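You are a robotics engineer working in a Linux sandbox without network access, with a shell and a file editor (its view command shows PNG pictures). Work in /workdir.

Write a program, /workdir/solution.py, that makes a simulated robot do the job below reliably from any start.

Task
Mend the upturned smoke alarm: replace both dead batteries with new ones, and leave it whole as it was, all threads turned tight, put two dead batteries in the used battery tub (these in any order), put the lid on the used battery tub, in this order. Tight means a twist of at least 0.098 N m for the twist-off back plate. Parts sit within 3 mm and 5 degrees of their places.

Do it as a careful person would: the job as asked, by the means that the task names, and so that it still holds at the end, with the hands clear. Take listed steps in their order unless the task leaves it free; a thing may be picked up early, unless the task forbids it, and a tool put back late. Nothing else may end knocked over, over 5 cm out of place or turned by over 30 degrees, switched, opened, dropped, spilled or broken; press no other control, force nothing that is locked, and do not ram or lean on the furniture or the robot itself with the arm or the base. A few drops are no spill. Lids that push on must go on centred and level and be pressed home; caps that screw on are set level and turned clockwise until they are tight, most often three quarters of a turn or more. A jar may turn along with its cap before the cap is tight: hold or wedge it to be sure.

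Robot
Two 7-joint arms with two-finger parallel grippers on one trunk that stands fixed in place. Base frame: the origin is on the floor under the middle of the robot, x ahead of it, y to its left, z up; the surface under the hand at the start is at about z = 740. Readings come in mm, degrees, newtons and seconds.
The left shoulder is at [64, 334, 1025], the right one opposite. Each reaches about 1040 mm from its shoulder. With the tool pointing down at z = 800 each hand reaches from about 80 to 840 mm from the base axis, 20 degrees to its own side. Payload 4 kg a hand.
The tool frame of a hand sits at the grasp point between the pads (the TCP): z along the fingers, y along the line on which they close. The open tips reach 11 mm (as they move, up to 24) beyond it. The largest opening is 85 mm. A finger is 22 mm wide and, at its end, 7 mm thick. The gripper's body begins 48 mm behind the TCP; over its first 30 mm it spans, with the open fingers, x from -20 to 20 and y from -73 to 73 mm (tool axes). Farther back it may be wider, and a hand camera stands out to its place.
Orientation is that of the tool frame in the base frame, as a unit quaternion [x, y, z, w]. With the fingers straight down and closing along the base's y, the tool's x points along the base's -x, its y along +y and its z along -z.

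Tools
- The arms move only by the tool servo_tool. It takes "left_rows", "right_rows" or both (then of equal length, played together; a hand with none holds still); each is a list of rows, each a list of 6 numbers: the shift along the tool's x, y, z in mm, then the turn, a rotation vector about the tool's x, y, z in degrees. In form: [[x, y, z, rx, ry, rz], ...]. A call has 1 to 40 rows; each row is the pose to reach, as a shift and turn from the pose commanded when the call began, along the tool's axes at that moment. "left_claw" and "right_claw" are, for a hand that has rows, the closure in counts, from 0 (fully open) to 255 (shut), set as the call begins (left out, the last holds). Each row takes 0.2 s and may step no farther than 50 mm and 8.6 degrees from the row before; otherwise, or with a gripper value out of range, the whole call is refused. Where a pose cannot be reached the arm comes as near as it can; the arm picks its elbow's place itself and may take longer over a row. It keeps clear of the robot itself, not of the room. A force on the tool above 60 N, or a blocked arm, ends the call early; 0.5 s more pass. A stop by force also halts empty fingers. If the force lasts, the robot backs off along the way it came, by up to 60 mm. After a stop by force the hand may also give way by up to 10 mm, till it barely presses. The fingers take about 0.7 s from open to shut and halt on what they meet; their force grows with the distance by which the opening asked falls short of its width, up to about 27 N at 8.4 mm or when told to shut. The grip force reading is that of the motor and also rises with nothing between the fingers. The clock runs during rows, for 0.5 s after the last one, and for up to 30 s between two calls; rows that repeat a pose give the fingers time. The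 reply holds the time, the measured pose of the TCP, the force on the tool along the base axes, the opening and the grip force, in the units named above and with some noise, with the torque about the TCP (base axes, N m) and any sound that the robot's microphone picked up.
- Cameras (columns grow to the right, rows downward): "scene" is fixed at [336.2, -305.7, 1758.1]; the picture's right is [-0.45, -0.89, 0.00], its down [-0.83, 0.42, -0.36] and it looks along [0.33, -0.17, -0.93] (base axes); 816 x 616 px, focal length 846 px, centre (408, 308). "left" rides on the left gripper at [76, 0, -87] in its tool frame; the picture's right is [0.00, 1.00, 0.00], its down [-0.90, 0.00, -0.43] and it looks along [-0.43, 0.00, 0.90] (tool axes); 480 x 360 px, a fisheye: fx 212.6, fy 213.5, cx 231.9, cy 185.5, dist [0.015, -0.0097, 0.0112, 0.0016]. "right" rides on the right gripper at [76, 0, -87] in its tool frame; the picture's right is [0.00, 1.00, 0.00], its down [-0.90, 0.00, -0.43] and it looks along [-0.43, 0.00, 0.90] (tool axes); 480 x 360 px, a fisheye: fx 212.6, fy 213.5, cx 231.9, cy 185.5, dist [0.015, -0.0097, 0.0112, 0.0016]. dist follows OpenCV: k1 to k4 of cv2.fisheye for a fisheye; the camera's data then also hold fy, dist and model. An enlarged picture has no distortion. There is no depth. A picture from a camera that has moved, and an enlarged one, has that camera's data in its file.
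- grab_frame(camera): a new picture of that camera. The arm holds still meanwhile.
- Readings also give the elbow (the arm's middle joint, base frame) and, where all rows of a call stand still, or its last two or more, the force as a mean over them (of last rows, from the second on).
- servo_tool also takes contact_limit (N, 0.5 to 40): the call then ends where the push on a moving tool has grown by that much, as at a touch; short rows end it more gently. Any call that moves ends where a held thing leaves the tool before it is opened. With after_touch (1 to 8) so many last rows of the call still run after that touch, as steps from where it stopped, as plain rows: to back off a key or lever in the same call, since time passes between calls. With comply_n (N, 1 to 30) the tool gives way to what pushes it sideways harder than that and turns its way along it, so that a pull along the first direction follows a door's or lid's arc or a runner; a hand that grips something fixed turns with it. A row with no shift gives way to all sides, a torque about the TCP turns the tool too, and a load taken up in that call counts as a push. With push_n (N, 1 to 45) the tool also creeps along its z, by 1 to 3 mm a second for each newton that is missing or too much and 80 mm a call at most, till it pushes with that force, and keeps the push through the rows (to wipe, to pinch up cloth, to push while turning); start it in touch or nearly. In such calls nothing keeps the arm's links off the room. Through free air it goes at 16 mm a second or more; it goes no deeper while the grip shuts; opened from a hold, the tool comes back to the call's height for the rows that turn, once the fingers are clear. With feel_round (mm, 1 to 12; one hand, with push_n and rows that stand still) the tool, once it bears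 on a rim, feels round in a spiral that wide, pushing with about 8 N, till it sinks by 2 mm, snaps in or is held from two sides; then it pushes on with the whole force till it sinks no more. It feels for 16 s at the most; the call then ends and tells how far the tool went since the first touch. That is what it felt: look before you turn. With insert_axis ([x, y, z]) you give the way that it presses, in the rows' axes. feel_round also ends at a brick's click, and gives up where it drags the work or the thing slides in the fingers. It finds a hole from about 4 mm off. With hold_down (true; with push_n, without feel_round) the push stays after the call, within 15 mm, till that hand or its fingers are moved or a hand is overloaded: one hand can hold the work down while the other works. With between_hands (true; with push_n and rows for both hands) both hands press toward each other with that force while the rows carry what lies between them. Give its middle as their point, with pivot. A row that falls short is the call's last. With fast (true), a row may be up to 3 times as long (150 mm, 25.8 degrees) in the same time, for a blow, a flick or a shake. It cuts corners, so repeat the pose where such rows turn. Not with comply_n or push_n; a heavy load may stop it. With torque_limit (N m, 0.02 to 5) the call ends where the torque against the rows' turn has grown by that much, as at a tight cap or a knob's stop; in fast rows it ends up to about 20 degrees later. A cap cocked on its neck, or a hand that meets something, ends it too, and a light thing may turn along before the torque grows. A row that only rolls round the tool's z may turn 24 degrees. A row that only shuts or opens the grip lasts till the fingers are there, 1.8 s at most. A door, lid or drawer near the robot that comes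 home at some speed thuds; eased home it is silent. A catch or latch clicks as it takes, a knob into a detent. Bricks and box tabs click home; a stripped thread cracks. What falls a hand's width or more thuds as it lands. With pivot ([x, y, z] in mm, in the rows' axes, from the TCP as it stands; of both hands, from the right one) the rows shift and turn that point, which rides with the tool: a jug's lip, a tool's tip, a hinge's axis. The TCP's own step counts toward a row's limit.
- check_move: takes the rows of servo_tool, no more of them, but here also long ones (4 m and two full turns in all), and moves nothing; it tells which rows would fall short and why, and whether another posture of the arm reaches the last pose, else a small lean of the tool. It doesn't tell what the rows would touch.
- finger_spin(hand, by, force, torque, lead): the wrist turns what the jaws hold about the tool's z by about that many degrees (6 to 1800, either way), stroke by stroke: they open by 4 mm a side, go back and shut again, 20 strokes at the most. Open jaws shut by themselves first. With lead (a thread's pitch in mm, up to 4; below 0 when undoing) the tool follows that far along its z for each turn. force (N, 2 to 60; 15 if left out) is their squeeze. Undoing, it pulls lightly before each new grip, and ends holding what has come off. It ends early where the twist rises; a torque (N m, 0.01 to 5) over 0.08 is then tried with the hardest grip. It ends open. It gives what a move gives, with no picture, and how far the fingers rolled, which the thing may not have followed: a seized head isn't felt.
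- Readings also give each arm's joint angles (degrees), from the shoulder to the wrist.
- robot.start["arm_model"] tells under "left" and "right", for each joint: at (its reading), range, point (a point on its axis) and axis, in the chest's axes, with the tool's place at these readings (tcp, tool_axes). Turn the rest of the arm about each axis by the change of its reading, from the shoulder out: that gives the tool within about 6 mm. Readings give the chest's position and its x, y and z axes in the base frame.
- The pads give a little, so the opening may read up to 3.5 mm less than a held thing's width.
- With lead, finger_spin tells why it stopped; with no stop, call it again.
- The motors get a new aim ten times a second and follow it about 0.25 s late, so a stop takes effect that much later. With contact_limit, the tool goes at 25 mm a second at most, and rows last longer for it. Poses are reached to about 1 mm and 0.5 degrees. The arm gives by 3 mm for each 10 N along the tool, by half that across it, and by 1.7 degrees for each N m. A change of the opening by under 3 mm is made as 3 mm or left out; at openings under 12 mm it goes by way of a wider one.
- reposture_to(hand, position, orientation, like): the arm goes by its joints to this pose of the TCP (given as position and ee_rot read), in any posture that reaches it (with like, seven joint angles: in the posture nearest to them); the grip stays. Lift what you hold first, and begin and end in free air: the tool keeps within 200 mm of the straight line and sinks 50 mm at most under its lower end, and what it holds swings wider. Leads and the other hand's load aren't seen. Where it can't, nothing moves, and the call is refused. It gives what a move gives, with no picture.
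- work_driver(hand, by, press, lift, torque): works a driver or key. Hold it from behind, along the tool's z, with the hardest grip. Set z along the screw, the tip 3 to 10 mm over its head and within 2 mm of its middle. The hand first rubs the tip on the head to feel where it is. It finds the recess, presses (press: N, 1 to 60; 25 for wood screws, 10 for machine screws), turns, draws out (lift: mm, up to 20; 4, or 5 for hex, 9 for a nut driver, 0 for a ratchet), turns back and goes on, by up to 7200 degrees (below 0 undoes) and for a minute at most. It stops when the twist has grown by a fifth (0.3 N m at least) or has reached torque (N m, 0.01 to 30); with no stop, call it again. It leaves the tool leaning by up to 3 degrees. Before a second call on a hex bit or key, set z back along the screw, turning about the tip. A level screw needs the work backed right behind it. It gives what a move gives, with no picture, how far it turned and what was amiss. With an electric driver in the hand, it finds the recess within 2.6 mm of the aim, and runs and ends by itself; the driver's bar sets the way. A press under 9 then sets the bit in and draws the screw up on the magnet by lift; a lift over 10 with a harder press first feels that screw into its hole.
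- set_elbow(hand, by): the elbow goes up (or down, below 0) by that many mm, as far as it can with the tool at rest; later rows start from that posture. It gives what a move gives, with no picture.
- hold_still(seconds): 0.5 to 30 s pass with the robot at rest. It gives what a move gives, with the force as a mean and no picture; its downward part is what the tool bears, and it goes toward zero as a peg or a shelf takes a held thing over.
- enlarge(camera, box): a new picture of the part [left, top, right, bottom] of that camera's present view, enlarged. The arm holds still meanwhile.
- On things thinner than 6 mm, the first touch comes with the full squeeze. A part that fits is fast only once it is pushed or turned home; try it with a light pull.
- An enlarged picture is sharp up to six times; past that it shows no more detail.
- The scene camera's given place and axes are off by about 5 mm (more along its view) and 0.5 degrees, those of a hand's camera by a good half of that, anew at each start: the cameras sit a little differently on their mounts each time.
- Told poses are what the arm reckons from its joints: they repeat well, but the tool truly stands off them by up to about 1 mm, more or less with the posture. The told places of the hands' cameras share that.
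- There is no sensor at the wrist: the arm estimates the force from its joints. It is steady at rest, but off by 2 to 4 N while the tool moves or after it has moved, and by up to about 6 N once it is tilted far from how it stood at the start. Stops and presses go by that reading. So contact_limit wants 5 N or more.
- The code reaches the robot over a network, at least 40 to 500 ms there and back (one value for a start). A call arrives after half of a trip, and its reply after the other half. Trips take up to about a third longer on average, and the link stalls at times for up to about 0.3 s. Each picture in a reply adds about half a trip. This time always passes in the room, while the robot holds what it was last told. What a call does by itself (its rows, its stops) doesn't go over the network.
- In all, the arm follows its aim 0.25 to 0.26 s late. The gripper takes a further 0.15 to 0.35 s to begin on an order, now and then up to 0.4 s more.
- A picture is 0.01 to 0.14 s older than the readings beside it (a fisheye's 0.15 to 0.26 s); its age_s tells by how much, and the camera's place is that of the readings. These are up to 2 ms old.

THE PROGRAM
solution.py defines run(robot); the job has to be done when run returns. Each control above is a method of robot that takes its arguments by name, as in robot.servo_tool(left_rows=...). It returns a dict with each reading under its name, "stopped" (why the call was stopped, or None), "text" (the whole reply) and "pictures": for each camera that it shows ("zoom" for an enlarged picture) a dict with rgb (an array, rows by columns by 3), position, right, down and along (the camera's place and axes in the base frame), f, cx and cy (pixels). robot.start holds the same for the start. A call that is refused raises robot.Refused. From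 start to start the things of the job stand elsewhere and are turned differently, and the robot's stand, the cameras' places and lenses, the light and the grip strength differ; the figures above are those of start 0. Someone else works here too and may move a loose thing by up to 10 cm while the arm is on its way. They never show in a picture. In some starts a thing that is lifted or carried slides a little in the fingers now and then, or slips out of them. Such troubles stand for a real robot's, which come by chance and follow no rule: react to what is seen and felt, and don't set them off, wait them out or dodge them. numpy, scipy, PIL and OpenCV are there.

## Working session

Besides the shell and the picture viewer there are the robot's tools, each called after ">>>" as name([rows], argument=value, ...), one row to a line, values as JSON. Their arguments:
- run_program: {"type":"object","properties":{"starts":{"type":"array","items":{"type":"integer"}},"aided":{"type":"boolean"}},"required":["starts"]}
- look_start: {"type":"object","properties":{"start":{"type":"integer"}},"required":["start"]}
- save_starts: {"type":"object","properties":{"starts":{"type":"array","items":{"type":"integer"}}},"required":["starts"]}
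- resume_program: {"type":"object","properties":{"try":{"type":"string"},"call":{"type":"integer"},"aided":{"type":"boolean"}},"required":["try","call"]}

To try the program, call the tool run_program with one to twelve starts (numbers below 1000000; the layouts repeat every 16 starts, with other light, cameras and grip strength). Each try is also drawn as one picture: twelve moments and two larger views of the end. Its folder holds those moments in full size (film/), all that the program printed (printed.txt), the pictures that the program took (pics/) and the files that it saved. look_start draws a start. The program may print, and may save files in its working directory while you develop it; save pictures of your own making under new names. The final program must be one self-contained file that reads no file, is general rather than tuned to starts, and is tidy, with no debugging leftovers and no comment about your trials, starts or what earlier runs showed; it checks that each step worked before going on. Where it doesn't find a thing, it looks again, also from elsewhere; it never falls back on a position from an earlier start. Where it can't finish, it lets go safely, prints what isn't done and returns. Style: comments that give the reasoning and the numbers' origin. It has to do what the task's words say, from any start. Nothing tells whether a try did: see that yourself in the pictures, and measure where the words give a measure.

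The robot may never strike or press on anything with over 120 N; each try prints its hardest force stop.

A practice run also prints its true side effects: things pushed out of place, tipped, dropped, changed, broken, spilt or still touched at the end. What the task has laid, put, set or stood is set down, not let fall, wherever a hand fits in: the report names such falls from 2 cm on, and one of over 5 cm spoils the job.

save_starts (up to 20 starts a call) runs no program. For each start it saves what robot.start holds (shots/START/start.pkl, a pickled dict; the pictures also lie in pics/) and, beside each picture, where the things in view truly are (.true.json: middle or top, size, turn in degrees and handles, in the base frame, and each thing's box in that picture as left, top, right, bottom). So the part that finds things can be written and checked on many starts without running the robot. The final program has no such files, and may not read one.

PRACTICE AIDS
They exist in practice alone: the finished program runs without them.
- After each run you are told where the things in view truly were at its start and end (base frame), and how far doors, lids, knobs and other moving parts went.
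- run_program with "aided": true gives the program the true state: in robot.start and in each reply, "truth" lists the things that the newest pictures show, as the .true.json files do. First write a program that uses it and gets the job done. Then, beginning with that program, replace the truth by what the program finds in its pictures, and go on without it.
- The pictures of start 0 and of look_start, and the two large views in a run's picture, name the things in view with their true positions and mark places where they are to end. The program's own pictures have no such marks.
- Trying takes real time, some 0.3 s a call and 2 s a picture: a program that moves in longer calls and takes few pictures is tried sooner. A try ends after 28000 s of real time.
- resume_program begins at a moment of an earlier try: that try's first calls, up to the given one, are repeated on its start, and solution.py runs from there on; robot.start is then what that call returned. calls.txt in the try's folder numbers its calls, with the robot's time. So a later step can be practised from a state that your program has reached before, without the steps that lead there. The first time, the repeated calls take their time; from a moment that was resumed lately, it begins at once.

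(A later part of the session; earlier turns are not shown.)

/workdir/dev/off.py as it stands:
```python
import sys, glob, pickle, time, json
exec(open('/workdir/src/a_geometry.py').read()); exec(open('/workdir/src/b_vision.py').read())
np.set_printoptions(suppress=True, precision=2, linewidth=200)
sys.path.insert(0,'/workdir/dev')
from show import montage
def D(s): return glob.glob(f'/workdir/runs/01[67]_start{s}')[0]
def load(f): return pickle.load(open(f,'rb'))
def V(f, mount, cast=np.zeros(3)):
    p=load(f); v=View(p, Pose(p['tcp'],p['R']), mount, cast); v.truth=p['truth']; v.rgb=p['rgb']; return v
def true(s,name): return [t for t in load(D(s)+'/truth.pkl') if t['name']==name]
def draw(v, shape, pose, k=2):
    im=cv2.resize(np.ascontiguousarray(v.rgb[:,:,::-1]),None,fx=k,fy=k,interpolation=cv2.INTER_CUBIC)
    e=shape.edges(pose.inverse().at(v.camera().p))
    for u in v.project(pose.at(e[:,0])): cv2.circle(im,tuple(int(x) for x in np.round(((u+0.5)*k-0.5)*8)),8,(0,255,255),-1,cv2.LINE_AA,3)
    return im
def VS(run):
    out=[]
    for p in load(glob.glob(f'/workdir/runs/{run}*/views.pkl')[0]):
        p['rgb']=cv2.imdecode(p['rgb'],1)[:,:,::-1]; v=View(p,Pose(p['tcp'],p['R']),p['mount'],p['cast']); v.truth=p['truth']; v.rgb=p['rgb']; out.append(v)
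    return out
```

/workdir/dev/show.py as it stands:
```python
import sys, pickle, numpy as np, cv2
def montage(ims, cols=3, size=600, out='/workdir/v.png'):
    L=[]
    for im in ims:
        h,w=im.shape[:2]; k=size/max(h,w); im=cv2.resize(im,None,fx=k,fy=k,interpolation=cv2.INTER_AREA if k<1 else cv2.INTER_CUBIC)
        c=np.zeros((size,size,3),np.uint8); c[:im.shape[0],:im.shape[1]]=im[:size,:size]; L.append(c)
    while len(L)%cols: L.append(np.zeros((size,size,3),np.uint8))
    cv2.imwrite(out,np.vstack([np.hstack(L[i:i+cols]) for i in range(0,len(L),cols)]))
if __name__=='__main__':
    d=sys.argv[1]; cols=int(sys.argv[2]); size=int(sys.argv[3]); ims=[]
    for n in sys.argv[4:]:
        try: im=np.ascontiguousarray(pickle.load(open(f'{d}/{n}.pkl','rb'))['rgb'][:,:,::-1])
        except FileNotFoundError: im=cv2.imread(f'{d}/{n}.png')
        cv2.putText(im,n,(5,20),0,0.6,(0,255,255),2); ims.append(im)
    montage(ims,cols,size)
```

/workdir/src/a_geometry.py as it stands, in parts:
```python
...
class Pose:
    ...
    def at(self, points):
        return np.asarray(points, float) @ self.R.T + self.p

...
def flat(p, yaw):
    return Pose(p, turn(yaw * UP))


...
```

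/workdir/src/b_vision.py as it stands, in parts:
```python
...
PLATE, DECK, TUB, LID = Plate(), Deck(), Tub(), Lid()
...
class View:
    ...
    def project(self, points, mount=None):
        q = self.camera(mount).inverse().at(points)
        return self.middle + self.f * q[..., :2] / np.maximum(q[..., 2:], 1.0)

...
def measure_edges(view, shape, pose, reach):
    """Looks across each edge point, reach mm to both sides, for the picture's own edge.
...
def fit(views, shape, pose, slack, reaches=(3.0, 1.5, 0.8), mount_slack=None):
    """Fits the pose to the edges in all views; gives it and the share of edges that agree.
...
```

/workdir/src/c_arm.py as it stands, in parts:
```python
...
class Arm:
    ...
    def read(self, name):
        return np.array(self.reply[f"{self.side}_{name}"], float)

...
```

```bash
cd /workdir; sed -n '30,215p' runs/019_start33/log.txt | cut -c1-150 | sed 's/ l\[0. 0.\]//; s/^ *//'
```

```text
#23 t44 r [ 650.7 -418.8  851. ] y-75.0 F [-0.4  0.1 -0.3] Tz -0.09 op 84.7 {'right_claw': 1}  
#24 view 10
#25 t49 r [ 650.4 -418.7  926.1] y149.9 F [ 0.3 -1.7 -1. ] Tz 0.07 op 84.7 {'right_claw': 1}  
#26 view 11
fit back plate 5 [ 650.7 -419.7  795.9] y-90.2 q0.97  TRUE d=[0.7 0.3 0.9] dy=-0.2 tilt 0
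table 740.56 mount [-1.92, 0.38, -1.59, -0.19, -0.1, -0.1]
> take_plate_off
> free_spot [ 650.7 -419.7  795.9] y-90.2 []
#27 t52 r [ 510.2 -330.   850.6] y89.9 F [ 0.7 -0.9 -0.1] Tz 0.02 op 84.7   
#28 view 12
<  free_spot [ 510.7 -419.7  740.6] y-90.2
> locate back plate 63.00
> inspect back plate [ 650.7 -419.7  795.9] y-90.2 
#29 t55 r [ 650.5 -330.1  850.3] y90.0 F [-1.5 -0.3  0.2] Tz -0.06 op 84.7   
#30 view 13
<  inspect ( [ 650.7 -421.   797.4] y87.2)
fit back plate 1 [ 650.2 -420.4  797.4] y89.8 q0.52  TRUE d=[ 0.2 -0.4  2.4] dy=179.8 tilt 0
#31 t57 r [ 649.8 -420.7  850.3] y90.0 F [-0.5  1.3  0.5] Tz -0.11 op 63.6 {'right_claw': 66}  
#32 view 14
fit back plate 2 [ 650.6 -420.3  796.9] y-90.5 l[-0.4  0. ] q0.73  TRUE d=[ 0.6 -0.3  1.9] dy=-0.5 tilt 0
<  locate [ 650.6 -420.3  796.9] y-90.5 l[-0.4  0. ]
> grip back plate [ 650.6 -420.3  796.9] y-90.5 l[-0.4  0. ] [ 650.7 -419.7  795.9] y-90.2
#33 t61 r [ 650.7 -420.3  850.7] y89.5 F [ 0.1  0.6 -1.1] Tz 0.0 op 63.6 {'right_claw': 66}  
#34 t62 r [ 650.1 -420.1  833.1] y89.4 F [-0.1 -0.3 -0.1] Tz -0.11 op 63.6   
> feel [ 650.6 -420.3  814.8] y89.5 2.00
#35 t65 r [ 650.9 -420.4  814.8] y89.5 F [ 0.6 -0.9  1.7] Tz 0.05 op 63.6 {'contact_limit': 6}  
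<  feel 0.01
#36 t67 r [ 650.9 -420.9  814.7] y89.5 F [ 0.8 -1.5 -0.9] Tz -0.09 op 54.1 {'right_claw': 255}  
held [  0.6   0.  -17.8] y180.0 l[ 0. -0.]  TRUE d=[ 0.9 -0.3  1.9] dy=-0.5 tilt 0
> undo_plate
> twist 1 28.00 37.00 0.35
#37 t68 r [ 650.6 -420.8  814.8] y96.0 F [-2.9  0.1  0. ] Tz -0.1 op 54.1   
#38 t70 r [ 650.6 -420.5  814.8] y103.2 F [-0.9 -1.1  0.7] Tz -0.04 op 54.1   
#39 t71 r [ 650.7 -420.5  814.9] y110.4 F [-0.5 -1.   1.3] Tz -0.07 op 54.1   
#40 t73 r [ 650.8 -420.4  814.9] y117.3 F [ 0.2  0.4 -0.3] Tz -0.11 op 54.1   
#41 t74 r [ 650.8 -420.5  814.9] y118.2 F [-0.6 -0.1  0.4] Tz -0.05 op 54.1   
#42 t75 r [ 650.8 -420.4  814.9] y119.3 F [-1.5 -1.   1.1] Tz -0.03 op 54.1   
#43 t77 r [ 650.8 -420.4  815. ] y120.3 F [-0.2  0.  -0.8] Tz -0.03 op 54.1   
#44 t78 r [ 650.8 -420.4  815. ] y121.3 F [-0.6  0.3 -1.1] Tz 0.04 op 54.1   
#45 t80 r [ 650.8 -420.5  815. ] y122.4 F [-0.8  0.3 -0.1] Tz 0.06 op 54.1   
#46 t81 r [ 650.8 -420.5  815. ] y123.3 F [-0.1 -0.4  0. ] Tz 0.0 op 54.1   
#47 t82 r [ 650.8 -420.6  815. ] y124.3 F [-0.3 -1.6  0.6] Tz -0.1 op 54.1   
#48 t84 r [ 650.8 -420.4  815. ] y125.2 F [-0.5 -1.6 -0.8] Tz -0.14 op 54.1   
#49 t85 r [ 650.8 -420.4  815. ] y126.3 F [ 0.  -1.3  0.6] Tz -0.05 op 54.1   
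#50 t86 r [ 650.8 -420.4  815. ] y127.2 F [-2.  -1.2  0.3] Tz -0.04 op 54.1   
#51 t88 r [ 650.8 -420.4  815. ] y126.3 F [-1.9 -0.1  1. ] Tz -0.07 op 54.1   
#52 t90 r [ 650.9 -420.7  822. ] y126.3 F [-1.4 -1.1 -1.8] Tz -0.14 op 54.1   
#53 view 15
fit rim 1 [ 651.5 -420.8  792.9] y-90.2 q0.56  TRUE d=[ 1.5 -0.8 21.9] dy=-1.2 tilt 0
fit rim 1 [ 651.1 -419.8  798. ] y-90.2 q0.32  TRUE d=[ 1.1  0.2 27. ] dy=-1.2 tilt 0
> lay_aside
#54 t92 r [ 651.4 -420.9  850.1] y126.3 F [-0.7 -0.6 -0.6] Tz -0.14 op 54.1   
#55 t94 r [ 510.8 -419.8  850.9] y89.9 F [0.5 0.4 0.4] Tz -0.01 op 54.1   
#56 t96 r [ 510.7 -420.4  787.6] y89.4 F [-0.4 -0.6 -1.1] Tz 0.1 op 54.1   
> lower [ 510.7 -419.7  744.4] y-90.2 4
> feel [ 510.7 -420.3  754.2] y89.8 l[-0.  0.] 12
#57 t98 r [ 510.5 -420.4  763.8] y89.8 F [-0.7 -0.1  1.7] Tz 0.09 op 54.1 {'contact_limit': 6}  (right hand): the force on the tool changed by a
<  feel 9.59
<  lower 1.59
> put_down
#58 t100 r [ 510.7 -420.3  763.8] y89.8 F [-0.5 -0.1  1.2] Tz 0.08 op 54.1   
#59 t101 r [ 510.7 -420.3  763.8] y89.8 F [-0.5 -0.2  1.2] Tz 0.08 op 62.9 {'right_claw': 66}  
#60 t102 r [ 510.7 -420.3  763.8] y89.8 F [-0.5 -0.1  1.1] Tz 0.09 op 62.9   
#61 t104 r [ 510.8 -420.1  784.4] y89.8 F [ 0.1  0.  -1.6] Tz -0.25 op 62.9   
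#62 t106 r [ 510.6 -419.9  850.6] y89.8 F [ 0.1 -0.7 -1.1] Tz -0.26 op 62.9   
> plate_is_off
> inspect back plate [ 510.5 -419.8  746. ] y-90.2 l[0.  0.2] 
#63 t108 r [ 510.9 -329.3  850.2] y89.8 F [-1.1 -1.2 -0.7] Tz 0.0 op 62.9   
#64 view 16
<  inspect ( [ 511.8 -419.8  744.4] y90.6)
fit back plate 1 [ 511.6 -420.3  744.4] y89.6 q0.88  TRUE d=[ 0.6 -0.3  0.4] dy=179.6 tilt 0
> inspect open alarm [ 650.7 -419.7  792.2] y-90.2 
#65 t110 r [ 650.8 -330.5  851.1] y89.8 F [-0.8 -0.3  0.9] Tz -0.12 op 62.9   
#66 view 17
<  inspect ( [ 650.7 -421.   792.2] y91.4)
fit open alarm 1 [ 650.2 -420.9  792.2] y91.3 q0.91  TRUE d=[ 0.2 -0.9 21.2] dy=-179.7 tilt 0
<  plate_is_off True
> bin_dead_cell
> inspect tub [ 573.5 -245.5  776. ] y61.8 
#67 t117 r [ 530.9 -324.4  850.9] y-118.4 F [1.1 1.5 1.3] Tz 0.08 op 62.9   
#68 t118 r [ 530.9 -324.3  850.5] y-118.5 F [1.1 1.5 1.2] Tz 0.08 op 62.9   
#69 view 18
<  inspect ( [ 573.5 -244.2  776.6] y63.0)
fit tub 1 [ 573.9 -245.1  776.6] y63.0 q0.75  TRUE d=[ 0.9 -0.1 18.6] dy=180.0 tilt 0
> inspect open alarm [ 650.2 -420.9  792.2] y-88.7 
#70 t124 r [ 648.4 -331.   850.3] y91.3 F [-1.6  1.2 -0.7] Tz -0.02 op 62.9   
#71 t125 r [ 648.3 -331.   850.5] y91.3 F [-1.6  1.3 -0.7] Tz -0.01 op 62.9   
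#72 view 19
<  inspect ( [ 650.2 -420.9  792.2] y91.4)
fit open alarm 1 [ 650.3 -420.8  792.2] y91.2 q0.97  TRUE d=[ 0.3 -0.8 21.2] dy=-179.8 tilt 0
> take_cell dead battery [ 635.8 -421.6  783.6] y-88.8
#73 t127 r [ 649.9 -420.9  850.1] y91.3 F [-1.2  0.3  0.9] Tz -0.01 op 18.4 {'right_claw': 201}  
> hold_alarm
#74 t131 l [ 580.1 -330.   831.4] y127.8 F [-1.6  3.   1.8] Tz 0.2 op 0.0   
#75 t132 l [ 601.2 -358.6  811.7] y127.8 F [-1.6  3.5  1.3] Tz 0.22 op 0.0   
> feel [ 612.1 -371.5  802.2] y127.8 l[-47.4 -36.8] 14
#76 t134 l [ 608.1 -366.3  807. ] y127.8 F [-2.4  4.3  3. ] Tz 0.14 op 0.0 {'contact_limit': 6} (left hand): the force on the tool changed by as
<  feel 8.12
#77 t136 l [ 608.5 -366.5  806.7] y127.7 F [-10.3  15.6   9. ] Tz 0.16 op 0.0 {'push_n': 20, 'hold_down': True}  
#78 view 20
fit open alarm 1 [ 651.3 -421.8  792.2] y-89.5 q0.71  TRUE d=[ 0.3 -1.8 21.2] dy=-0.5 tilt 0
> grip dead battery [ 636.8 -422.4  783.6] y-89.5 None 17.50 [-0.  3. -0.]
#79 t138 r [ 638.6 -421.7  850.9] y90.4 F [ 0.5 -0.5  0.4] Tz -0.07 op 18.4 {'right_claw': 201}  
#80 t139 r [ 638.8 -422.3  820.9] y90.4 F [-0.2 -0.4  0.7] Tz 0.14 op 18.4   
> feel [ 637.8 -422.4  803. ] y90.5 l[-0.  3.] 2.00
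#81 t142 r [ 637.6 -422.4  803.5] y90.4 F [ 1.  -0.2  1.7] Tz 0.0 op 18.4 {'contact_limit': 6}  
<  feel 0.47
#82 t144 r [ 637.1 -422.3  803.1] y90.4 F [-1.8  1.   2.9] Tz 0.0 op 13.9 {'right_claw': 255}  
held [ -0.1   0.  -19.5] y180.0 l[0.  0.1]  TRUE d=[ 0.  -1.4  0.6] dy=-0.6 tilt 0
#83 t147 r [ 638.1 -423.3  814.6] y90.4 F [ 1.1  0.  -1.7] Tz -0.27 op 13.9   heard: pop
#84 t149 r [ 637.6 -423.2  850.1] y90.4 F [-1.  -0.8  0.2] Tz -0.02 op 13.9   
#85 t150 l [ 584.5 -335.9  828.1] y127.8 F [0.9 0.4 1.4] Tz 0.04 op 0.0   
#86 t152 l [ 581.9 -333.1  832.2] y127.8 F [-0.9  0.9  0.3] Tz 0.17 op 0.0   
#87 t156 l [ 377.4  101.4 1039.3] y129.8 F [-0.9 -0.1  0. ] Tz 0.01 op 0.0 {'left_claw': 255}  
#88 t157 l [ 375.8   99.4 1040.5] y129.8 F [-0.6  1.5 -0.3] Tz -0.06 op 0.0 {'left_claw': 255}  
> inspect tub [ 573.9 -245.1  776.6] y63.0 
#89 t160 r [ 614.8 -164.2  850. ] y63.2 F [ 0.6 -0.9  0.4] Tz -0.04 op 13.9   
#90 view 21
<  inspect ( [ 572.6 -246.4  776.6] y63.0)
fit tub 1 [ 572.5 -246.1  776.6] y62.7 q0.88  TRUE d=[-0.5 -1.1 18.6] dy=179.7 tilt 0
#91 t163 r [ 572.3 -245.9  849.9] y62.7 F [1.  1.1 0. ] Tz -0.12 op 13.9   
#92 t165 r [ 572.5 -247.   815.8] y62.7 F [ 1.1 -0.7  1.5] Tz 0.05 op 13.9   
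> lower [ 572.5 -246.1  751.6] y-117.3 16
> feel [ 572.5 -246.   763.1] y62.7 l[ 0.1 -0. ] 24
#93 t169 r [ 572.7 -246.   770.9] y62.7 F [ 0.3 -0.7  1.6] Tz 0.1 op 13.9 {'contact_limit': 6}  (right hand): the force on the tool changed by a
<  feel 7.81
<  lower -0.19
> put_down 16.00
#94 t170 r [ 572.8 -245.9  770.9] y62.7 F [ 0.3 -0.5  1.6] Tz 0.1 op 13.9   
#95 t173 r [ 571.9 -246.1  770.7] y62.8 F [-0.2  0.6  1.6] Tz 0.05 op 16.7 {'right_claw': 206}  
#96 t174 r [ 572.  -246.   770.7] y62.8 F [-0.1  0.6  1.5] Tz 0.05 op 16.7   
#97 t175 r [ 572.4 -245.9  791.1] y62.8 F [-1.4  1.   0. ] Tz -0.22 op 16.7   
#98 t177 r [ 572.2 -246.7  851.2] y62.8 F [-0.2 -0.9 -0.4] Tz -0.23 op 16.7   
> count_binned
> inspect tub [ 572.5 -246.1  776.6] y62.7 
#99 t179 r [ 613.  -165.6  850.5] y62.8 F [-1.3  0.1  0.5] Tz 0.07 op 16.7   
#100 view 22
<  inspect ( [ 572.5 -246.1  776.6] y63.0)
fit tub 1 [ 572.5 -246.2  776.6] y62.7 q0.81  TRUE d=[-0.5 -1.2 18.6] dy=179.7 tilt 0
area 656
<  count_binned 1
> bin_dead_cell
> inspect tub [ 572.5 -246.2  776.6] y62.7 
#101 t181 r [ 613.5 -166.4  850.8] y62.8 F [ 0.2 -0.3 -0.4] Tz -0.11 op 16.7   
#102 view 23
<  inspect ( [ 572.5 -246.2  776.6] y63.0)
fit tub 1 [ 572.5 -246.1  776.6] y62.7 q0.80  TRUE d=[-0.5 -1.1 18.6] dy=179.7 tilt 0
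> inspect open alarm [ 650.3 -420.8  792.2] y-88.8 
#103 t184 r [ 648.9 -331.   850. ] y91.5 F [-1.5 -0.6  0.2] Tz -0.19 op 16.7   
#104 view 24
<  inspect ( [ 650.3 -420.8  792.2] y91.4)
fit open alarm 1 [ 650.7 -421.5  792.2] y90.4 q0.93  TRUE d=[-0.3 -1.5 21.2] dy=179.4 tilt 0
> take_cell dead battery [ 665.2 -421.8  783.6] y-89.6
#105 t186 r [ 650.7 -421.4  850.2] y90.3 F [-1.9  0.   0.3] Tz -0.14 op 16.7 {'right_claw': 201}  
> hold_alarm
#106 t190 l [ 580.7 -331.4  832.2] y127.9 F [-1.3  3.9  0.6] Tz 0.15 op 0.0   
#107 t191 l [ 601.4 -358.7  812.6] y127.9 F [-1.1  4.5  0.7] Tz 0.13 op 0.0   
> feel [ 612.5 -372.2  802.2] y127.8 l[-47.4 -36.8] 14
#108 t193 l [ 607.  -366.7  806.3] y127.8 F [-2.5  3.8  3.1] Tz 0.22 op 0.0 {'contact_limit': 6} (left hand): the force on the tool changed by a
<  feel 8.75
#109 t195 l [ 607.3 -367.   806.1] y127.7 F [-11.4  15.4   9.2] Tz 0.24 op 0.0 {'push_n': 20, 'hold_down': True}  
#110 view 25
fit open alarm 1 [ 651.3 -421.7  792.2] y-89.7 q0.71  TRUE d=[ 0.3 -1.7 21.2] dy=-0.7 tilt 0
> grip dead battery [ 665.8 -422.1  783.6] y-89.7 None 17.50 [ 0. -3.  0.]
#111 t197 r [ 662.7 -421.9  851.4] y90.3 F [-1.1  0.5  0. ] Tz 0.0 op 16.7 {'right_claw': 201}  
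#112 t198 r [ 663.7 -422.   821.2] y90.3 F [-0.7 -0.7  1.6] Tz 0.09 op 16.7   
> feel [ 664.8 -422.1  803. ] y90.3 l[ 0. -3.] 2.00
#113 t201 r [ 664.4 -422.5  814. ] y90.3 F [-1.6 -0.4  2.7] Tz 0.04 op 16.7 {'contact_limit': 6} (right hand): the force on the tool changed by 
#114 t202 r [ 664.  -421.8  816.3] y90.3 F [-1.2  0.2 -1. ] Tz -0.11 op 16.7   
#115 t204 r [ 664.  -421.8  802.3] y90.3 F [-1.1 -0.3  1.3] Tz 0.02 op 16.7 {'contact_limit': 6}  
<  feel -0.68
#116 t207 r [ 664.5 -421.8  802.9] y90.3 F [-0.3 -0.1  1.2] Tz -0.17 op 13.9 {'right_claw': 255}  
held [ -0.2   0.  -19.4] y180.0 l[ 0.  -0.2]  TRUE d=[ 0.4 -1.1  0.5] dy=-0.7 tilt 0
#117 t210 r [ 664.1 -421.4  813.9] y90.3 F [ 0.1 -1.1 -1.9] Tz -0.25 op 13.9   heard: pop
#118 t211 r [ 664.3 -421.4  849.1] y90.3 F [-0.3  0.6  0.6] Tz 0.02 op 13.9   
#119 t213 l [ 584.  -336.6  829.3] y127.9 F [1.2 2.9 0.3] Tz -0.2 op 0.0   
#120 t214 l [ 581.  -332.1  830.7] y127.3 F [0.5 2.1 0.7] Tz -0.09 op 0.0   
#121 t218 l [ 376.9   99.9 1040.8] y129.9 F [ 0.2 -2.  -1.2] Tz 0.11 op 0.0 {'left_claw': 255}  
> inspect tub [ 572.5 -246.1  776.6] y62.7 
#122 t222 r [ 613.9 -166.9  849.9] y62.9 F [ 0.1  0.  -0.9] Tz -0.07 op 13.9   
#123 view 26
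<  inspect ( [ 572.5 -246.1  776.6] y63.0)
fit tub 1 [ 572.5 -245.9  776.6] y62.8 q0.81  TRUE d=[-0.5 -0.9 18.6] dy=179.8 tilt 0
#124 t224 r [ 572.4 -245.5  849.8] y62.9 F [-0.4  0.   0.3] Tz -0.07 op 13.9   
#125 t226 r [ 572.5 -245.3  815.8] y62.5 F [-0.9 -0.6  0.2] Tz 0.09 op 13.9   
> lower [ 572.5 -245.9  751.6] y-117.2 16
```

```bash
cd /workdir; cat > /tmp/t8.py <<'E'
exec(open('dev/off.py').read())
for run,idx in (('019_start33',[6,7,8,9,10,11,13,14]),):
    vs=VS(run); vs=[vs[i] for i in idx]; m=vs[0].mount; m0=m.copy(); P0=PLATE.points.copy()
    for k in (0.985,0.99,0.995,1,1.005,1.01):
        m[:]=m0; PLATE.points=P0.copy(); PLATE.points[:,0]*=k
        p,q=fit(vs,PLATE,flat([650.7,-419.7,795.9],-90.2),[3,3,0,0,0,3],(3,1.5,.8,.8),[3,3,3,.4,.4,.4])
        r=[]
        for v in vs:
            pts,pix,ac,tr=measure_edges(v,PLATE,p,.8); r+=list(np.sum((pix-v.project(p.at(pts)))*ac,axis=1))
        print(k,p.p,round(q,3),'rms',round(float(np.sqrt(np.mean(np.minimum(np.square(r),.36)))),3),m,[ (fit([v],PLATE,p,[3,3,0,0,0,3],(1.5,.8))[0].p-p.p)[1].round(2) for v in vs])
E
python3 /tmp/t8.py; grep -n "^ *#.* r " runs/019_start33/log.txt | head -14 | cut -c1-80
```

```text
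0.985 [ 650.74 -419.71  795.9 ] 0.965 rms 0.183 [-0.17  0.07 -3.06 -0.24  0.17  0.22] [np.float64(0.06), np.float64(0.22), np.float64(-0.14), np.float64(0.1), np.float64(-0.07), np.float64(-0.02), np.float64(-0.07), np.float64(-0.05)]
0.99 [ 650.73 -419.76  795.9 ] 0.944 rms 0.21 [-0.47  0.   -2.79 -0.2   0.12  0.22] [np.float64(-0.05), np.float64(0.31), np.float64(-0.06), np.float64(0.12), np.float64(-0.05), np.float64(0.01), np.float64(-0.14), np.float64(0.04)]
0.995 [ 650.71 -419.79  795.9 ] 0.88 rms 0.26 [-1.02  0.03 -2.6  -0.2  -0.01  0.2 ] [np.float64(-0.15), np.float64(0.37), np.float64(-0.05), np.float64(0.13), np.float64(-0.02), np.float64(0.1), np.float64(-0.22), np.float64(0.05)]
1 [ 650.7  -419.79  795.9 ] 0.826 rms 0.296 [-1.71  0.12 -2.44 -0.24 -0.19  0.21] [np.float64(-0.21), np.float64(0.39), np.float64(-0.06), np.float64(0.12), np.float64(-0.02), np.float64(0.2), np.float64(-0.29), np.float64(0.06)]
1.005 [ 650.69 -419.81  795.9 ] 0.802 rms 0.315 [-2.43  0.25 -2.28 -0.3  -0.37  0.23] [np.float64(-0.21), np.float64(0.42), np.float64(-0.05), np.float64(0.12), np.float64(-0.02), np.float64(0.33), np.float64(-0.28), np.float64(0.08)]
1.01 [ 650.69 -419.84  795.9 ] 0.754 rms 0.337 [-2.99  0.42 -2.08 -0.37 -0.51  0.24] [np.float64(-0.19), np.float64(0.44), np.float64(0.0), np.float64(0.14), np.float64(0.01), np.float64(0.41), np.float64(-0.3), np.float64(0.13)]
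4:      #2 t8 r [ 599.6 -544.5 1000.4] y89.9 F [-0.9 -1.2 -0.5] Tz -0.19 op 85.3
7:      #5 t11 r [ 600.4 -373.6 1000.1] y89.8 F [-1.7 -0.7 -0.7] Tz -0.12 op 85.
10:      #8 t14 r [ 599.9 -204.1  999.7] y89.8 F [0.6 0.4 0.4] Tz -0.12 op 85.3 
14:      #11 t21 r [ 654.4 -326.9  849.9] y88.5 F [-0.6  0.2  0. ] Tz -0.23 op 8
18:      #13 t23 r [ 650.5 -401.3  849.9] y89.8 F [-0.4  0.9 -0.1] Tz 0.03 op 13
19:      #14 t24 r [ 650.5 -400.8  837.4] y90.0 F [-0.4 -0.2 -0.4] Tz 0.04 op 0.
21:      #15 t27 r [ 650.4 -401.5  820.1] y90.0 F [-0.9 -0.6  0.8] Tz 0.09 op 0.
23:      #16 t28 r [ 650.5 -401.3  850.3] y90.0 F [-0.1 -0.3 -1. ] Tz -0.17 op 0
24:      #17 t32 r [ 650.  -419.6  850.3] y14.9 F [-0.7 -0.7 -0.7] Tz -0.15 op 8
26:      #19 t36 r [ 650.7 -419.   850.3] y105.0 F [ 0.6 -0.2  0.2] Tz -0.18 op 
28:      #21 t40 r [ 649.7 -419.7  850.2] y-164.9 F [-0.1 -0.2 -0.1] Tz -0.14 op
30:      #23 t44 r [ 650.7 -418.8  851. ] y-75.0 F [-0.4  0.1 -0.3] Tz -0.09 op 
32:      #25 t49 r [ 650.4 -418.7  926.1] y149.9 F [ 0.3 -1.7 -1. ] Tz 0.07 op 8
38:      #27 t52 r [ 510.2 -330.   850.6] y89.9 F [ 0.7 -0.9 -0.1] Tz 0.02 op 84
```

```bash
cd /workdir && ls && wc -l src/* && cat build.sh && cat src/0_head.py src/a_geometry.py src/b_vision.py
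```

```text
__pycache__
build.sh
dev
m0.png
m1.png
m2.png
m3.png
pics
runs
shots
solution.py
src
start0
v.png
v1.png
    6 src/0_head.py
   94 src/a_geometry.py
  323 src/b_vision.py
  288 src/c_arm.py
  424 src/d_job.py
 1135 total
#!/bin/bash
cd /workdir; cat src/0_head.py src/a_geometry.py src/b_vision.py src/c_arm.py src/d_job.py > solution.py
[ "$1" = dev ] && cat dev/wrap.py >> solution.py
python3 -m py_compile solution.py && (python3 -m pyflakes solution.py 2>/dev/null; wc -l solution.py)
"""Mends the upturned smoke alarm and shuts its dead batteries into the used battery tub.

The right hand does the work and its camera does all the seeing; the left hand only holds the
alarm down while a cell is pulled. Each thing is found afresh just before it is handled, and
each step is checked and, if need be, tried again from whatever state the things are in.
"""
from collections import namedtuple

import cv2
import numpy as np
from scipy.ndimage import gaussian_filter1d
from scipy.optimize import least_squares
from scipy.spatial.transform import Rotation


class Trouble(Exception):
    """A step went otherwise than planned; it can be looked at afresh and tried again."""


# ---------------------------------------------------------------------------- geometry

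UP = np.array([0.0, 0.0, 1.0])


def turn(vector):
    """Rotation matrix of a rotation vector in degrees."""
    return Rotation.from_rotvec(vector, degrees=True).as_matrix()


def turn_vector(matrix):
    return Rotation.from_matrix(matrix).as_rotvec(degrees=True)


def unit(vector):
    return vector / np.linalg.norm(vector, axis=-1, keepdims=True)


def wrap(angle, period=360.0):
    return (angle + period / 2) % period - period / 2


class Pose:
    """A place p and axes R (columns), in the base frame unless said otherwise."""

    def __init__(self, p, R=np.eye(3)):
        self.p, self.R = np.array(p, float), np.array(R, float)

    def __mul__(self, other):
        return Pose(self.at(other.p), self.R @ other.R)

    def inverse(self):
        return Pose(-self.p @ self.R, self.R.T)

    def at(self, points):
        return np.asarray(points, float) @ self.R.T + self.p

    def moved(self, shift=(0, 0, 0), twist=(0, 0, 0)):
        """Shifted along and turned about the base's axes."""
        return Pose(self.p + shift, turn(twist) @ self.R)

    def raised(self, by):
        """Shifted along its own z."""
        return self * Pose(by * UP)

    def spun(self, by):
        """Turned about its own z."""
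        return self * flat([0, 0, 0], by)

    def at_height(self, z):
        return Pose([self.p[0], self.p[1], z], self.R)

    @property
    def yaw(self):
        return float(np.degrees(np.arctan2(self.R[1, 0] - self.R[0, 1], self.R[0, 0] + self.R[1, 1])))

    @property
    def lean(self):
        """The level rotation vector that follows the yaw."""
        return turn_vector(self.R @ turn(-self.yaw * UP))

    @property
    def tilt(self):
        return float(np.linalg.norm(self.lean))


def flat(p, yaw):
    return Pose(p, turn(yaw * UP))


def apart(a, b):
    """Level distance between two poses."""
    return float(np.linalg.norm((a.p - b.p)[:2]))


def patch(pose, xs, ys, z=0.0, grain=0.5):
    """A grid of places over the ranges xs and ys, in the plane at z of pose's frame."""
    x, y = (np.arange(low, high + grain / 2, grain) for low, high in (xs, ys))
    return pose.at(np.stack(np.broadcast_arrays(x[:, None], y[None, :], float(z)), axis=-1))


# ---------------------------------------------------------------------------- shapes
# A shape is a set of edge points, each a row of place, normal and tangent. The normal points
# to the side where the shape's tint is stronger. Tints are weights on log R, G and B, so an
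# edge's contrast depends neither on the brightness nor on the camera's colour cast.
# All sizes are the things' own, measured in pictures rectified to their planes.

GREY = (0.3, 0.5, 0.2)
RED = (1.0, -1.0, 0.0)
BLUE = (0.0, -1.0, 1.0)
GREEN = (0.0, 1.0, -1.0)
PURPLE = (0.5, -1.0, 0.5)
BROWN = (1.0, 0.0, -1.0)


def outline(half_x, half_y, corner, sign, centre=(0, 0, 0), gap=2.0):
    """Edge points round a rectangle with round corners; sign 1 is stronger outside."""
    rows = []
    for quarter in range(4):
        R = turn(90 * quarter * UP)
        a, b = (half_x, half_y) if quarter % 2 == 0 else (half_y, half_x)
        straight, arc = 2 * (b - corner), corner * np.pi / 2
        for s in spread(straight, gap):
            rows.append([R @ [a, s, 0], R[:, 0], R[:, 1]])
        for s in spread(arc, gap):
            A = turn((45 + 90 * s / arc) * UP)
            rows.append([R @ ([a - corner, b - corner, 0] + corner * A[:, 0]), R @ A[:, 0], R @ A[:, 1]])
    rows = np.array(rows)
    rows[:, 0] += centre
    rows[:, 1] *= sign
    return rows


def spread(length, gap):
    """Evenly spaced places along a stretch of that length, about its middle."""
    count = int(round(length / gap))
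    return (np.arange(count) - (count - 1) / 2) * length / max(count, 1)


def arcs(radius, half_angle, sign, gap=2.5):
    """Edge points on two opposite arcs about the x axis."""
    angles = spread(2 * half_angle, np.degrees(gap / radius))
    frames = [turn((a + end) * UP) for end in (0, 180) for a in angles]
    return np.array([[radius * A[:, 0], sign * A[:, 0], A[:, 1]] for A in frames])


class Shape:
    """A thing as the camera knows it, with x along its length."""

    tint = GREY
    hues = None  # range of its hue in degrees (0 is red, 90 blue); None for a colourless thing
    core = (38, 19)  # half sizes of the part whose colour is tested
    sure = 0.6  # a search score that other things on the table don't reach
    faint = False  # it may show lighter or darker than its ground
    floors = (0, 12, 24, 36, 46, 53)  # heights of what it may lie on, from the table to the alarm
    tilt = (8, 8)  # how far it may lie askew, in degrees about x and y

    def __init__(self, name, radius, rest, points=None):
        """radius bounds it; rest is the height of its origin over what it lies on."""
        self.name, self.radius, self.rest, self.points = name, radius, rest, points

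    def edges(self, eye):
        return self.points

    def sketch(self):
        """The edges by which it is searched for."""
        return self.edges(1e4 * UP)

    def front(self, view, pose):
        """A measure that is larger for the true pose than for the half-turned one."""
        return 0.0


class Plate(Shape):
    """z = 0 on its top face: the middle hole, two oval holes and the two bayonet slots."""

    def __init__(self):
        ovals = [outline(4.3, 2.1, 2.1, 1, (x, 0, 0), 1.5) for x in (-27.45, 27.45)]
        super().__init__("back plate", 47, 3.8, np.concatenate(
            ovals + [outline(10.8, 10.8, 10.8, 1, gap=1.5), arcs(39.1, 18, -1), arcs(44.2, 18, 1)]))

    def front(self, view, pose):
        """The ripple of the words OPEN and LOCK, which stand along its +y side."""
        line = view.sample(GREY, patch(pose, (-19, 19), (18, 20.5), grain=0.3)).mean(axis=1)
        return np.std(gaussian_filter1d(line, 1) - gaussian_filter1d(line, 8))


class Deck(Shape):
    """The open alarm, z = 0 on the two red and two dark squares by its bays; and its rim."""

    floors, tilt = (0,), (0, 0)

    def __init__(self):
        self.squares = np.concatenate([outline(3.9, 4.4, 0, 1, (x, y, 0), 1.5)
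                                       for x in (-32, 32) for y in (-14.5, 14.5)])
        self.rim = Shape("rim", 52, 0, np.concatenate([outline(49.7, 49.7, 49.7, -1, (0, 0, 2.4), 6.0),
                                                       outline(47.5, 47.5, 47.5, 1, (0, 0, 2.4), 6.0)]))
        super().__init__("open alarm", 52, 51.6, np.concatenate([self.squares, self.rim.points]))

    def sketch(self):
        return self.squares

    def front(self, view, pose):
        """The red plus marks lie toward +x."""
        return np.nanmean(view.sample(RED, patch(pose, (28, 36), (-19, 19))))


class Tub(Shape):
    """z = 0 on the clear tub's rim, which shows as a bright band."""

    sure, faint, floors, tilt = 0.88, True, (0,), (0, 0)

    def __init__(self):
        super().__init__("tub", 52, 36.0, np.concatenate([outline(44.55, 25.65, 9.0, -1),
                                                          outline(42.15, 23.15, 6.5, 1, gap=4.0)]))

    def sketch(self):
        return outline(43.5, 24.5, 7.5, 1)


class Lid(Shape):
    """z = 0 on its top: the outline and the white label."""

    tint, hues, core, sure = GREEN, (-125, -75), (45, 27), 0.45

    def __init__(self):
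        super().__init__("lid", 56, 11.0, outline(48.0, 29.0, 2.7, -1, gap=3.0))
        self.label = outline(29.8, 10.05, 0, 1, gap=3.0)

    def edges(self, eye):
        """The outline runs along the foot of each side that faces the eye."""
        rows = self.points.copy()
        rows[np.sum((rows[:, 0] - eye) * rows[:, 1], axis=1) > 0, 0, 2] -= self.rest
        return np.concatenate([rows, self.label])


class Cell(Shape):
    """An AA cell, its sleeve 49 by 13.8 mm, the origin on its axis."""

    core, sure, tilt = (21, 4), 0.45, (0, 4)

    def __init__(self, name, tint, hues):
        super().__init__(name, 27, 7.0)
        self.tint, self.hues = tint, hues

    def edges(self, eye):
        """Its two flanks, and the eye's side of its end circles."""
        along = np.array([1.0, 0.0, 0.0])
        toward = unit(eye * [0, 1, 1])
        across = np.cross(toward, along)
        rows = []
        for side in (-1, 1):
            for s in spread(45, 2.5):
                rows.append([s * along + side * 6.9 * across, -side * across, along])
            for a in np.radians(spread(100, 12)):
                out = np.cos(a) * toward + np.sin(a) * across
                rows.append([side * 24.5 * along + 6.6 * out, -side * along, np.cross(along, out)])
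        return np.array(rows)

    def front(self, view, pose):
        """The light band marks the plus end, toward +x."""
        return np.nanmedian(view.sample((1, 0, 0), patch(pose, (14, 22), (-4, 4), 5)))


PLATE, DECK, TUB, LID = Plate(), Deck(), Tub(), Lid()
NEW_CELL = Cell("new battery", PURPLE, (35, 100))
DEAD_CELL = Cell("dead battery", BROWN, (-70, -5))


# ---------------------------------------------------------------------------- seeing

def camera_pose(picture):
    return Pose(picture["position"], np.c_[picture["right"], picture["down"], picture["along"]])


class View:
    """One enlarged picture of the right hand's camera, with the hand's pose at that moment.

    mount is the camera's error on its mount (shift, then turn, in the hand's axes) and cast the
    table's log colour. All views share these two arrays, which are filled in as they are learnt.
    """

    def __init__(self, picture, hand, mount, cast):
        self.log = np.log(np.asarray(picture["rgb"], np.float32) + 12)  # 12 calms the dark's grain
        self.f = picture["f"]
        self.middle = np.array([picture["cx"], picture["cy"]]) - 0.5
        self.told, self.hand, self.mount, self.cast = camera_pose(picture), hand, mount, cast

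    def camera(self, mount=None):
        mount = self.mount if mount is None else mount
        return self.told.moved(self.hand.R @ mount[:3], self.hand.R @ mount[3:])

    def project(self, points, mount=None):
        q = self.camera(mount).inverse().at(points)
        return self.middle + self.f * q[..., :2] / np.maximum(q[..., 2:], 1.0)

    def sample(self, tint, points):
        """The tint at a grid of places in the room; NaN outside the picture."""
        pixels = self.project(points).astype(np.float32)
        return cv2.remap(self.log @ np.float32(tint), pixels, None, cv2.INTER_LINEAR, borderValue=np.nan)

    def share(self, hues, pose, half_sizes):
        """The share of a rectangle that has such a hue (with None, any hue at all)."""
        points = patch(pose, *[(-half, half) for half in half_sizes])
        red, blue = (np.nan_to_num(self.sample(tint, points) - self.cast @ tint) for tint in (RED, BLUE))
        hue, (low, high) = np.degrees(np.arctan2(blue, red)), hues or (-180, 180)
        # White plastic stays within 0.1 of the table's colour; the palest colours are 0.2 off.
        return float(np.mean((np.hypot(red, blue) > 0.15) & (hue >= low) & (hue <= high)))

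    def shows(self, shape, pose):
        """Whether the colour at pose suits the shape."""
        return (self.share(shape.hues, pose, shape.core) > 0.55) == (shape.hues is not None)

    def slopes(self, tint, centre, half, grain):
        """Tint gradient per mm on a level square, half cells to each side; axis 0 is x, axis 1 is y."""
        span = (-half * grain, half * grain)
        tints = self.sample(tint, patch(Pose(centre), span, span, grain=grain / 2))
        smooth = cv2.GaussianBlur(tints, (0, 0), 1.6)[::2, ::2]
        return np.nan_to_num(np.stack(np.gradient(smooth, grain), axis=-1))

    def plain(self, centre, radius, limit):
        """Whether the table is bare that far round centre: no fine detail stronger than limit."""
        span = (-radius, radius)
        grey = self.sample(GREY, patch(Pose(centre), span, span, grain=1.0))
        detail = np.nan_to_num(cv2.GaussianBlur(grey, (0, 0), 0.8) - cv2.GaussianBlur(grey, (0, 0), 2.0))
        disc = np.hypot(*np.mgrid[-radius:radius + 1, -radius:radius + 1]) <= radius
        return np.sum(disc & (np.abs(detail) > limit)) < 20


def doubled(vectors):
    """Level vectors with their angle doubled, so that opposite ones become equal."""
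    x, y = vectors[..., 0], vectors[..., 1]
    return np.stack([x * x - y * y, 2 * x * y], axis=-1)


def search(view, shape, centre, radius, grain=1.0, count=1):
    """The best level poses of shape within radius of centre, at its height: (score, pose).

    The score, 0 to 1, is the mean agreement of the picture's edge directions with the shape's.
    """
    border = int(shape.radius / grain) + 3
    half = int(radius / grain) + border
    slopes = view.slopes(shape.tint, centre, half, grain)
    code, soft = np.asarray, 0.02  # a soft shadow counts for little, a real edge fully
    if shape.faint:
        code, soft = doubled, 0.005 ** 2
        slopes = cv2.GaussianBlur(doubled(slopes), (0, 0), 1.5 / grain)
    field = (slopes / (np.linalg.norm(slopes, axis=-1, keepdims=True) + soft)).astype(np.float32)
    edges = shape.sketch()
    best = np.full((2 * (half - border) + 1,) * 2, -1.0)
    best_yaw = np.zeros_like(best)
    for yaw in np.arange(0, 180, np.degrees(2.2 * grain / shape.radius)):
        R = turn(yaw * UP)[:2, :2]
        cells = np.round(edges[:, 0, :2] @ R.T / grain).astype(int) + border
        stencil = np.zeros((2 * border + 1,) * 2 + (2,), np.float32)
        np.add.at(stencil, (cells[:, 0], cells[:, 1]), code(edges[:, 1, :2] @ R.T) / len(edges))
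        score = cv2.matchTemplate(field, stencil, cv2.TM_CCORR)
        best_yaw[score > best] = yaw
        best = np.maximum(best, score)
    found = []
    for _ in range(count):
        i, j = np.unravel_index(np.argmax(best), best.shape)
        offset = grain * np.array([i - half + border, j - half + border, 0])
        found.append((float(best[i, j]), flat(centre + offset, best_yaw[i, j])))
        cv2.circle(best, (int(j), int(i)), int(12 / grain), -1.0, -1)
    return found


def measure_edges(view, shape, pose, reach):
    """Looks across each edge point, reach mm to both sides, for the picture's own edge.

    Gives the shape's points, the pixels found, the direction across the edge (scaled to mm per
    pixel), and how far to trust each.
    """
    eye = view.camera().p
    edges = shape.edges(pose.inverse().at(eye))
    place, normal, tangent = pose.at(edges[:, 0]), edges[:, 1] @ pose.R.T, edges[:, 2] @ pose.R.T
    pixel = np.linalg.norm(pose.p - eye) / view.f
    steps = np.arange(-reach - 1.0, reach + 1.01, 0.1)
    lines = place[:, None] + normal[:, None] * steps[:, None]
    profile = np.mean([view.sample(shape.tint, lines + s * tangent[:, None]) for s in (-0.5, 0, 0.5)], axis=0)
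    slope = np.nan_to_num(gaussian_filter1d(profile, max(0.3, pixel) / 0.1, axis=1, order=1)) / 0.1
    peak = np.argmax(slope * np.exp(-0.5 * (steps / reach) ** 2), axis=1)
    rows = np.arange(len(peak))
    for _ in range(4):  # the weighting only chose the peak; climb to its true top
        peak = np.clip(peak, 1, len(steps) - 2)
        peak += np.argmax([slope[rows, peak + d] for d in (-1, 0, 1)], axis=0) - 1
    strength = np.where(np.abs(steps[peak]) <= reach, np.maximum(slope[rows, peak], 0), 0)
    run = unit(view.project(place + 0.1 * tangent) - view.project(place))
    across = np.stack([run[:, 1], -run[:, 0]], axis=1) * pixel
    return edges[:, 0], view.project(lines[rows, peak]), across, strength ** 2 / (strength ** 2 + 0.03 ** 2)


def fit(views, shape, pose, slack, reaches=(3.0, 1.5, 0.8), mount_slack=None):
    """Fits the pose to the edges in all views; gives it and the share of edges that agree.

    slack is how far the pose may be off: mm along and degrees about its own axes. With
    mount_slack the camera's mount is fitted too.
    """
    scale = np.r_[slack, np.zeros(6) if mount_slack is None else mount_slack]
    mount, mount_before = views[0].mount, views[0].mount.copy()
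    free = scale > 0
    x = np.zeros(free.sum())

    def unpack(x):
        change = np.zeros(12)
        change[free] = x * scale[free]
        return pose * Pose(change[:3], turn(change[3:6])), mount_before + change[6:]

    def misses(x):
        now, now_mount = unpack(x)
        return np.concatenate([np.sum((view.project(now.at(points), now_mount) - pixels) * across, axis=1)
                               for view, (points, pixels, across, _) in zip(views, seen)])

    for reach in reaches:
        seen = [measure_edges(view, shape, unpack(x)[0], reach) for view in views]
        trust = np.concatenate([s[3] for s in seen])
        for _ in range(2):  # reweighting makes stray edges count for little
            weight = np.sqrt(trust / (1 + (misses(x) / (0.3 * reach)) ** 2)) / 0.5
            x = least_squares(lambda x: np.r_[weight * misses(x), x], x, method="lm").x
        mount[:] = unpack(x)[1]
    return unpack(x)[0], float(np.mean(trust * (np.abs(misses(x)) < 0.5)))
```

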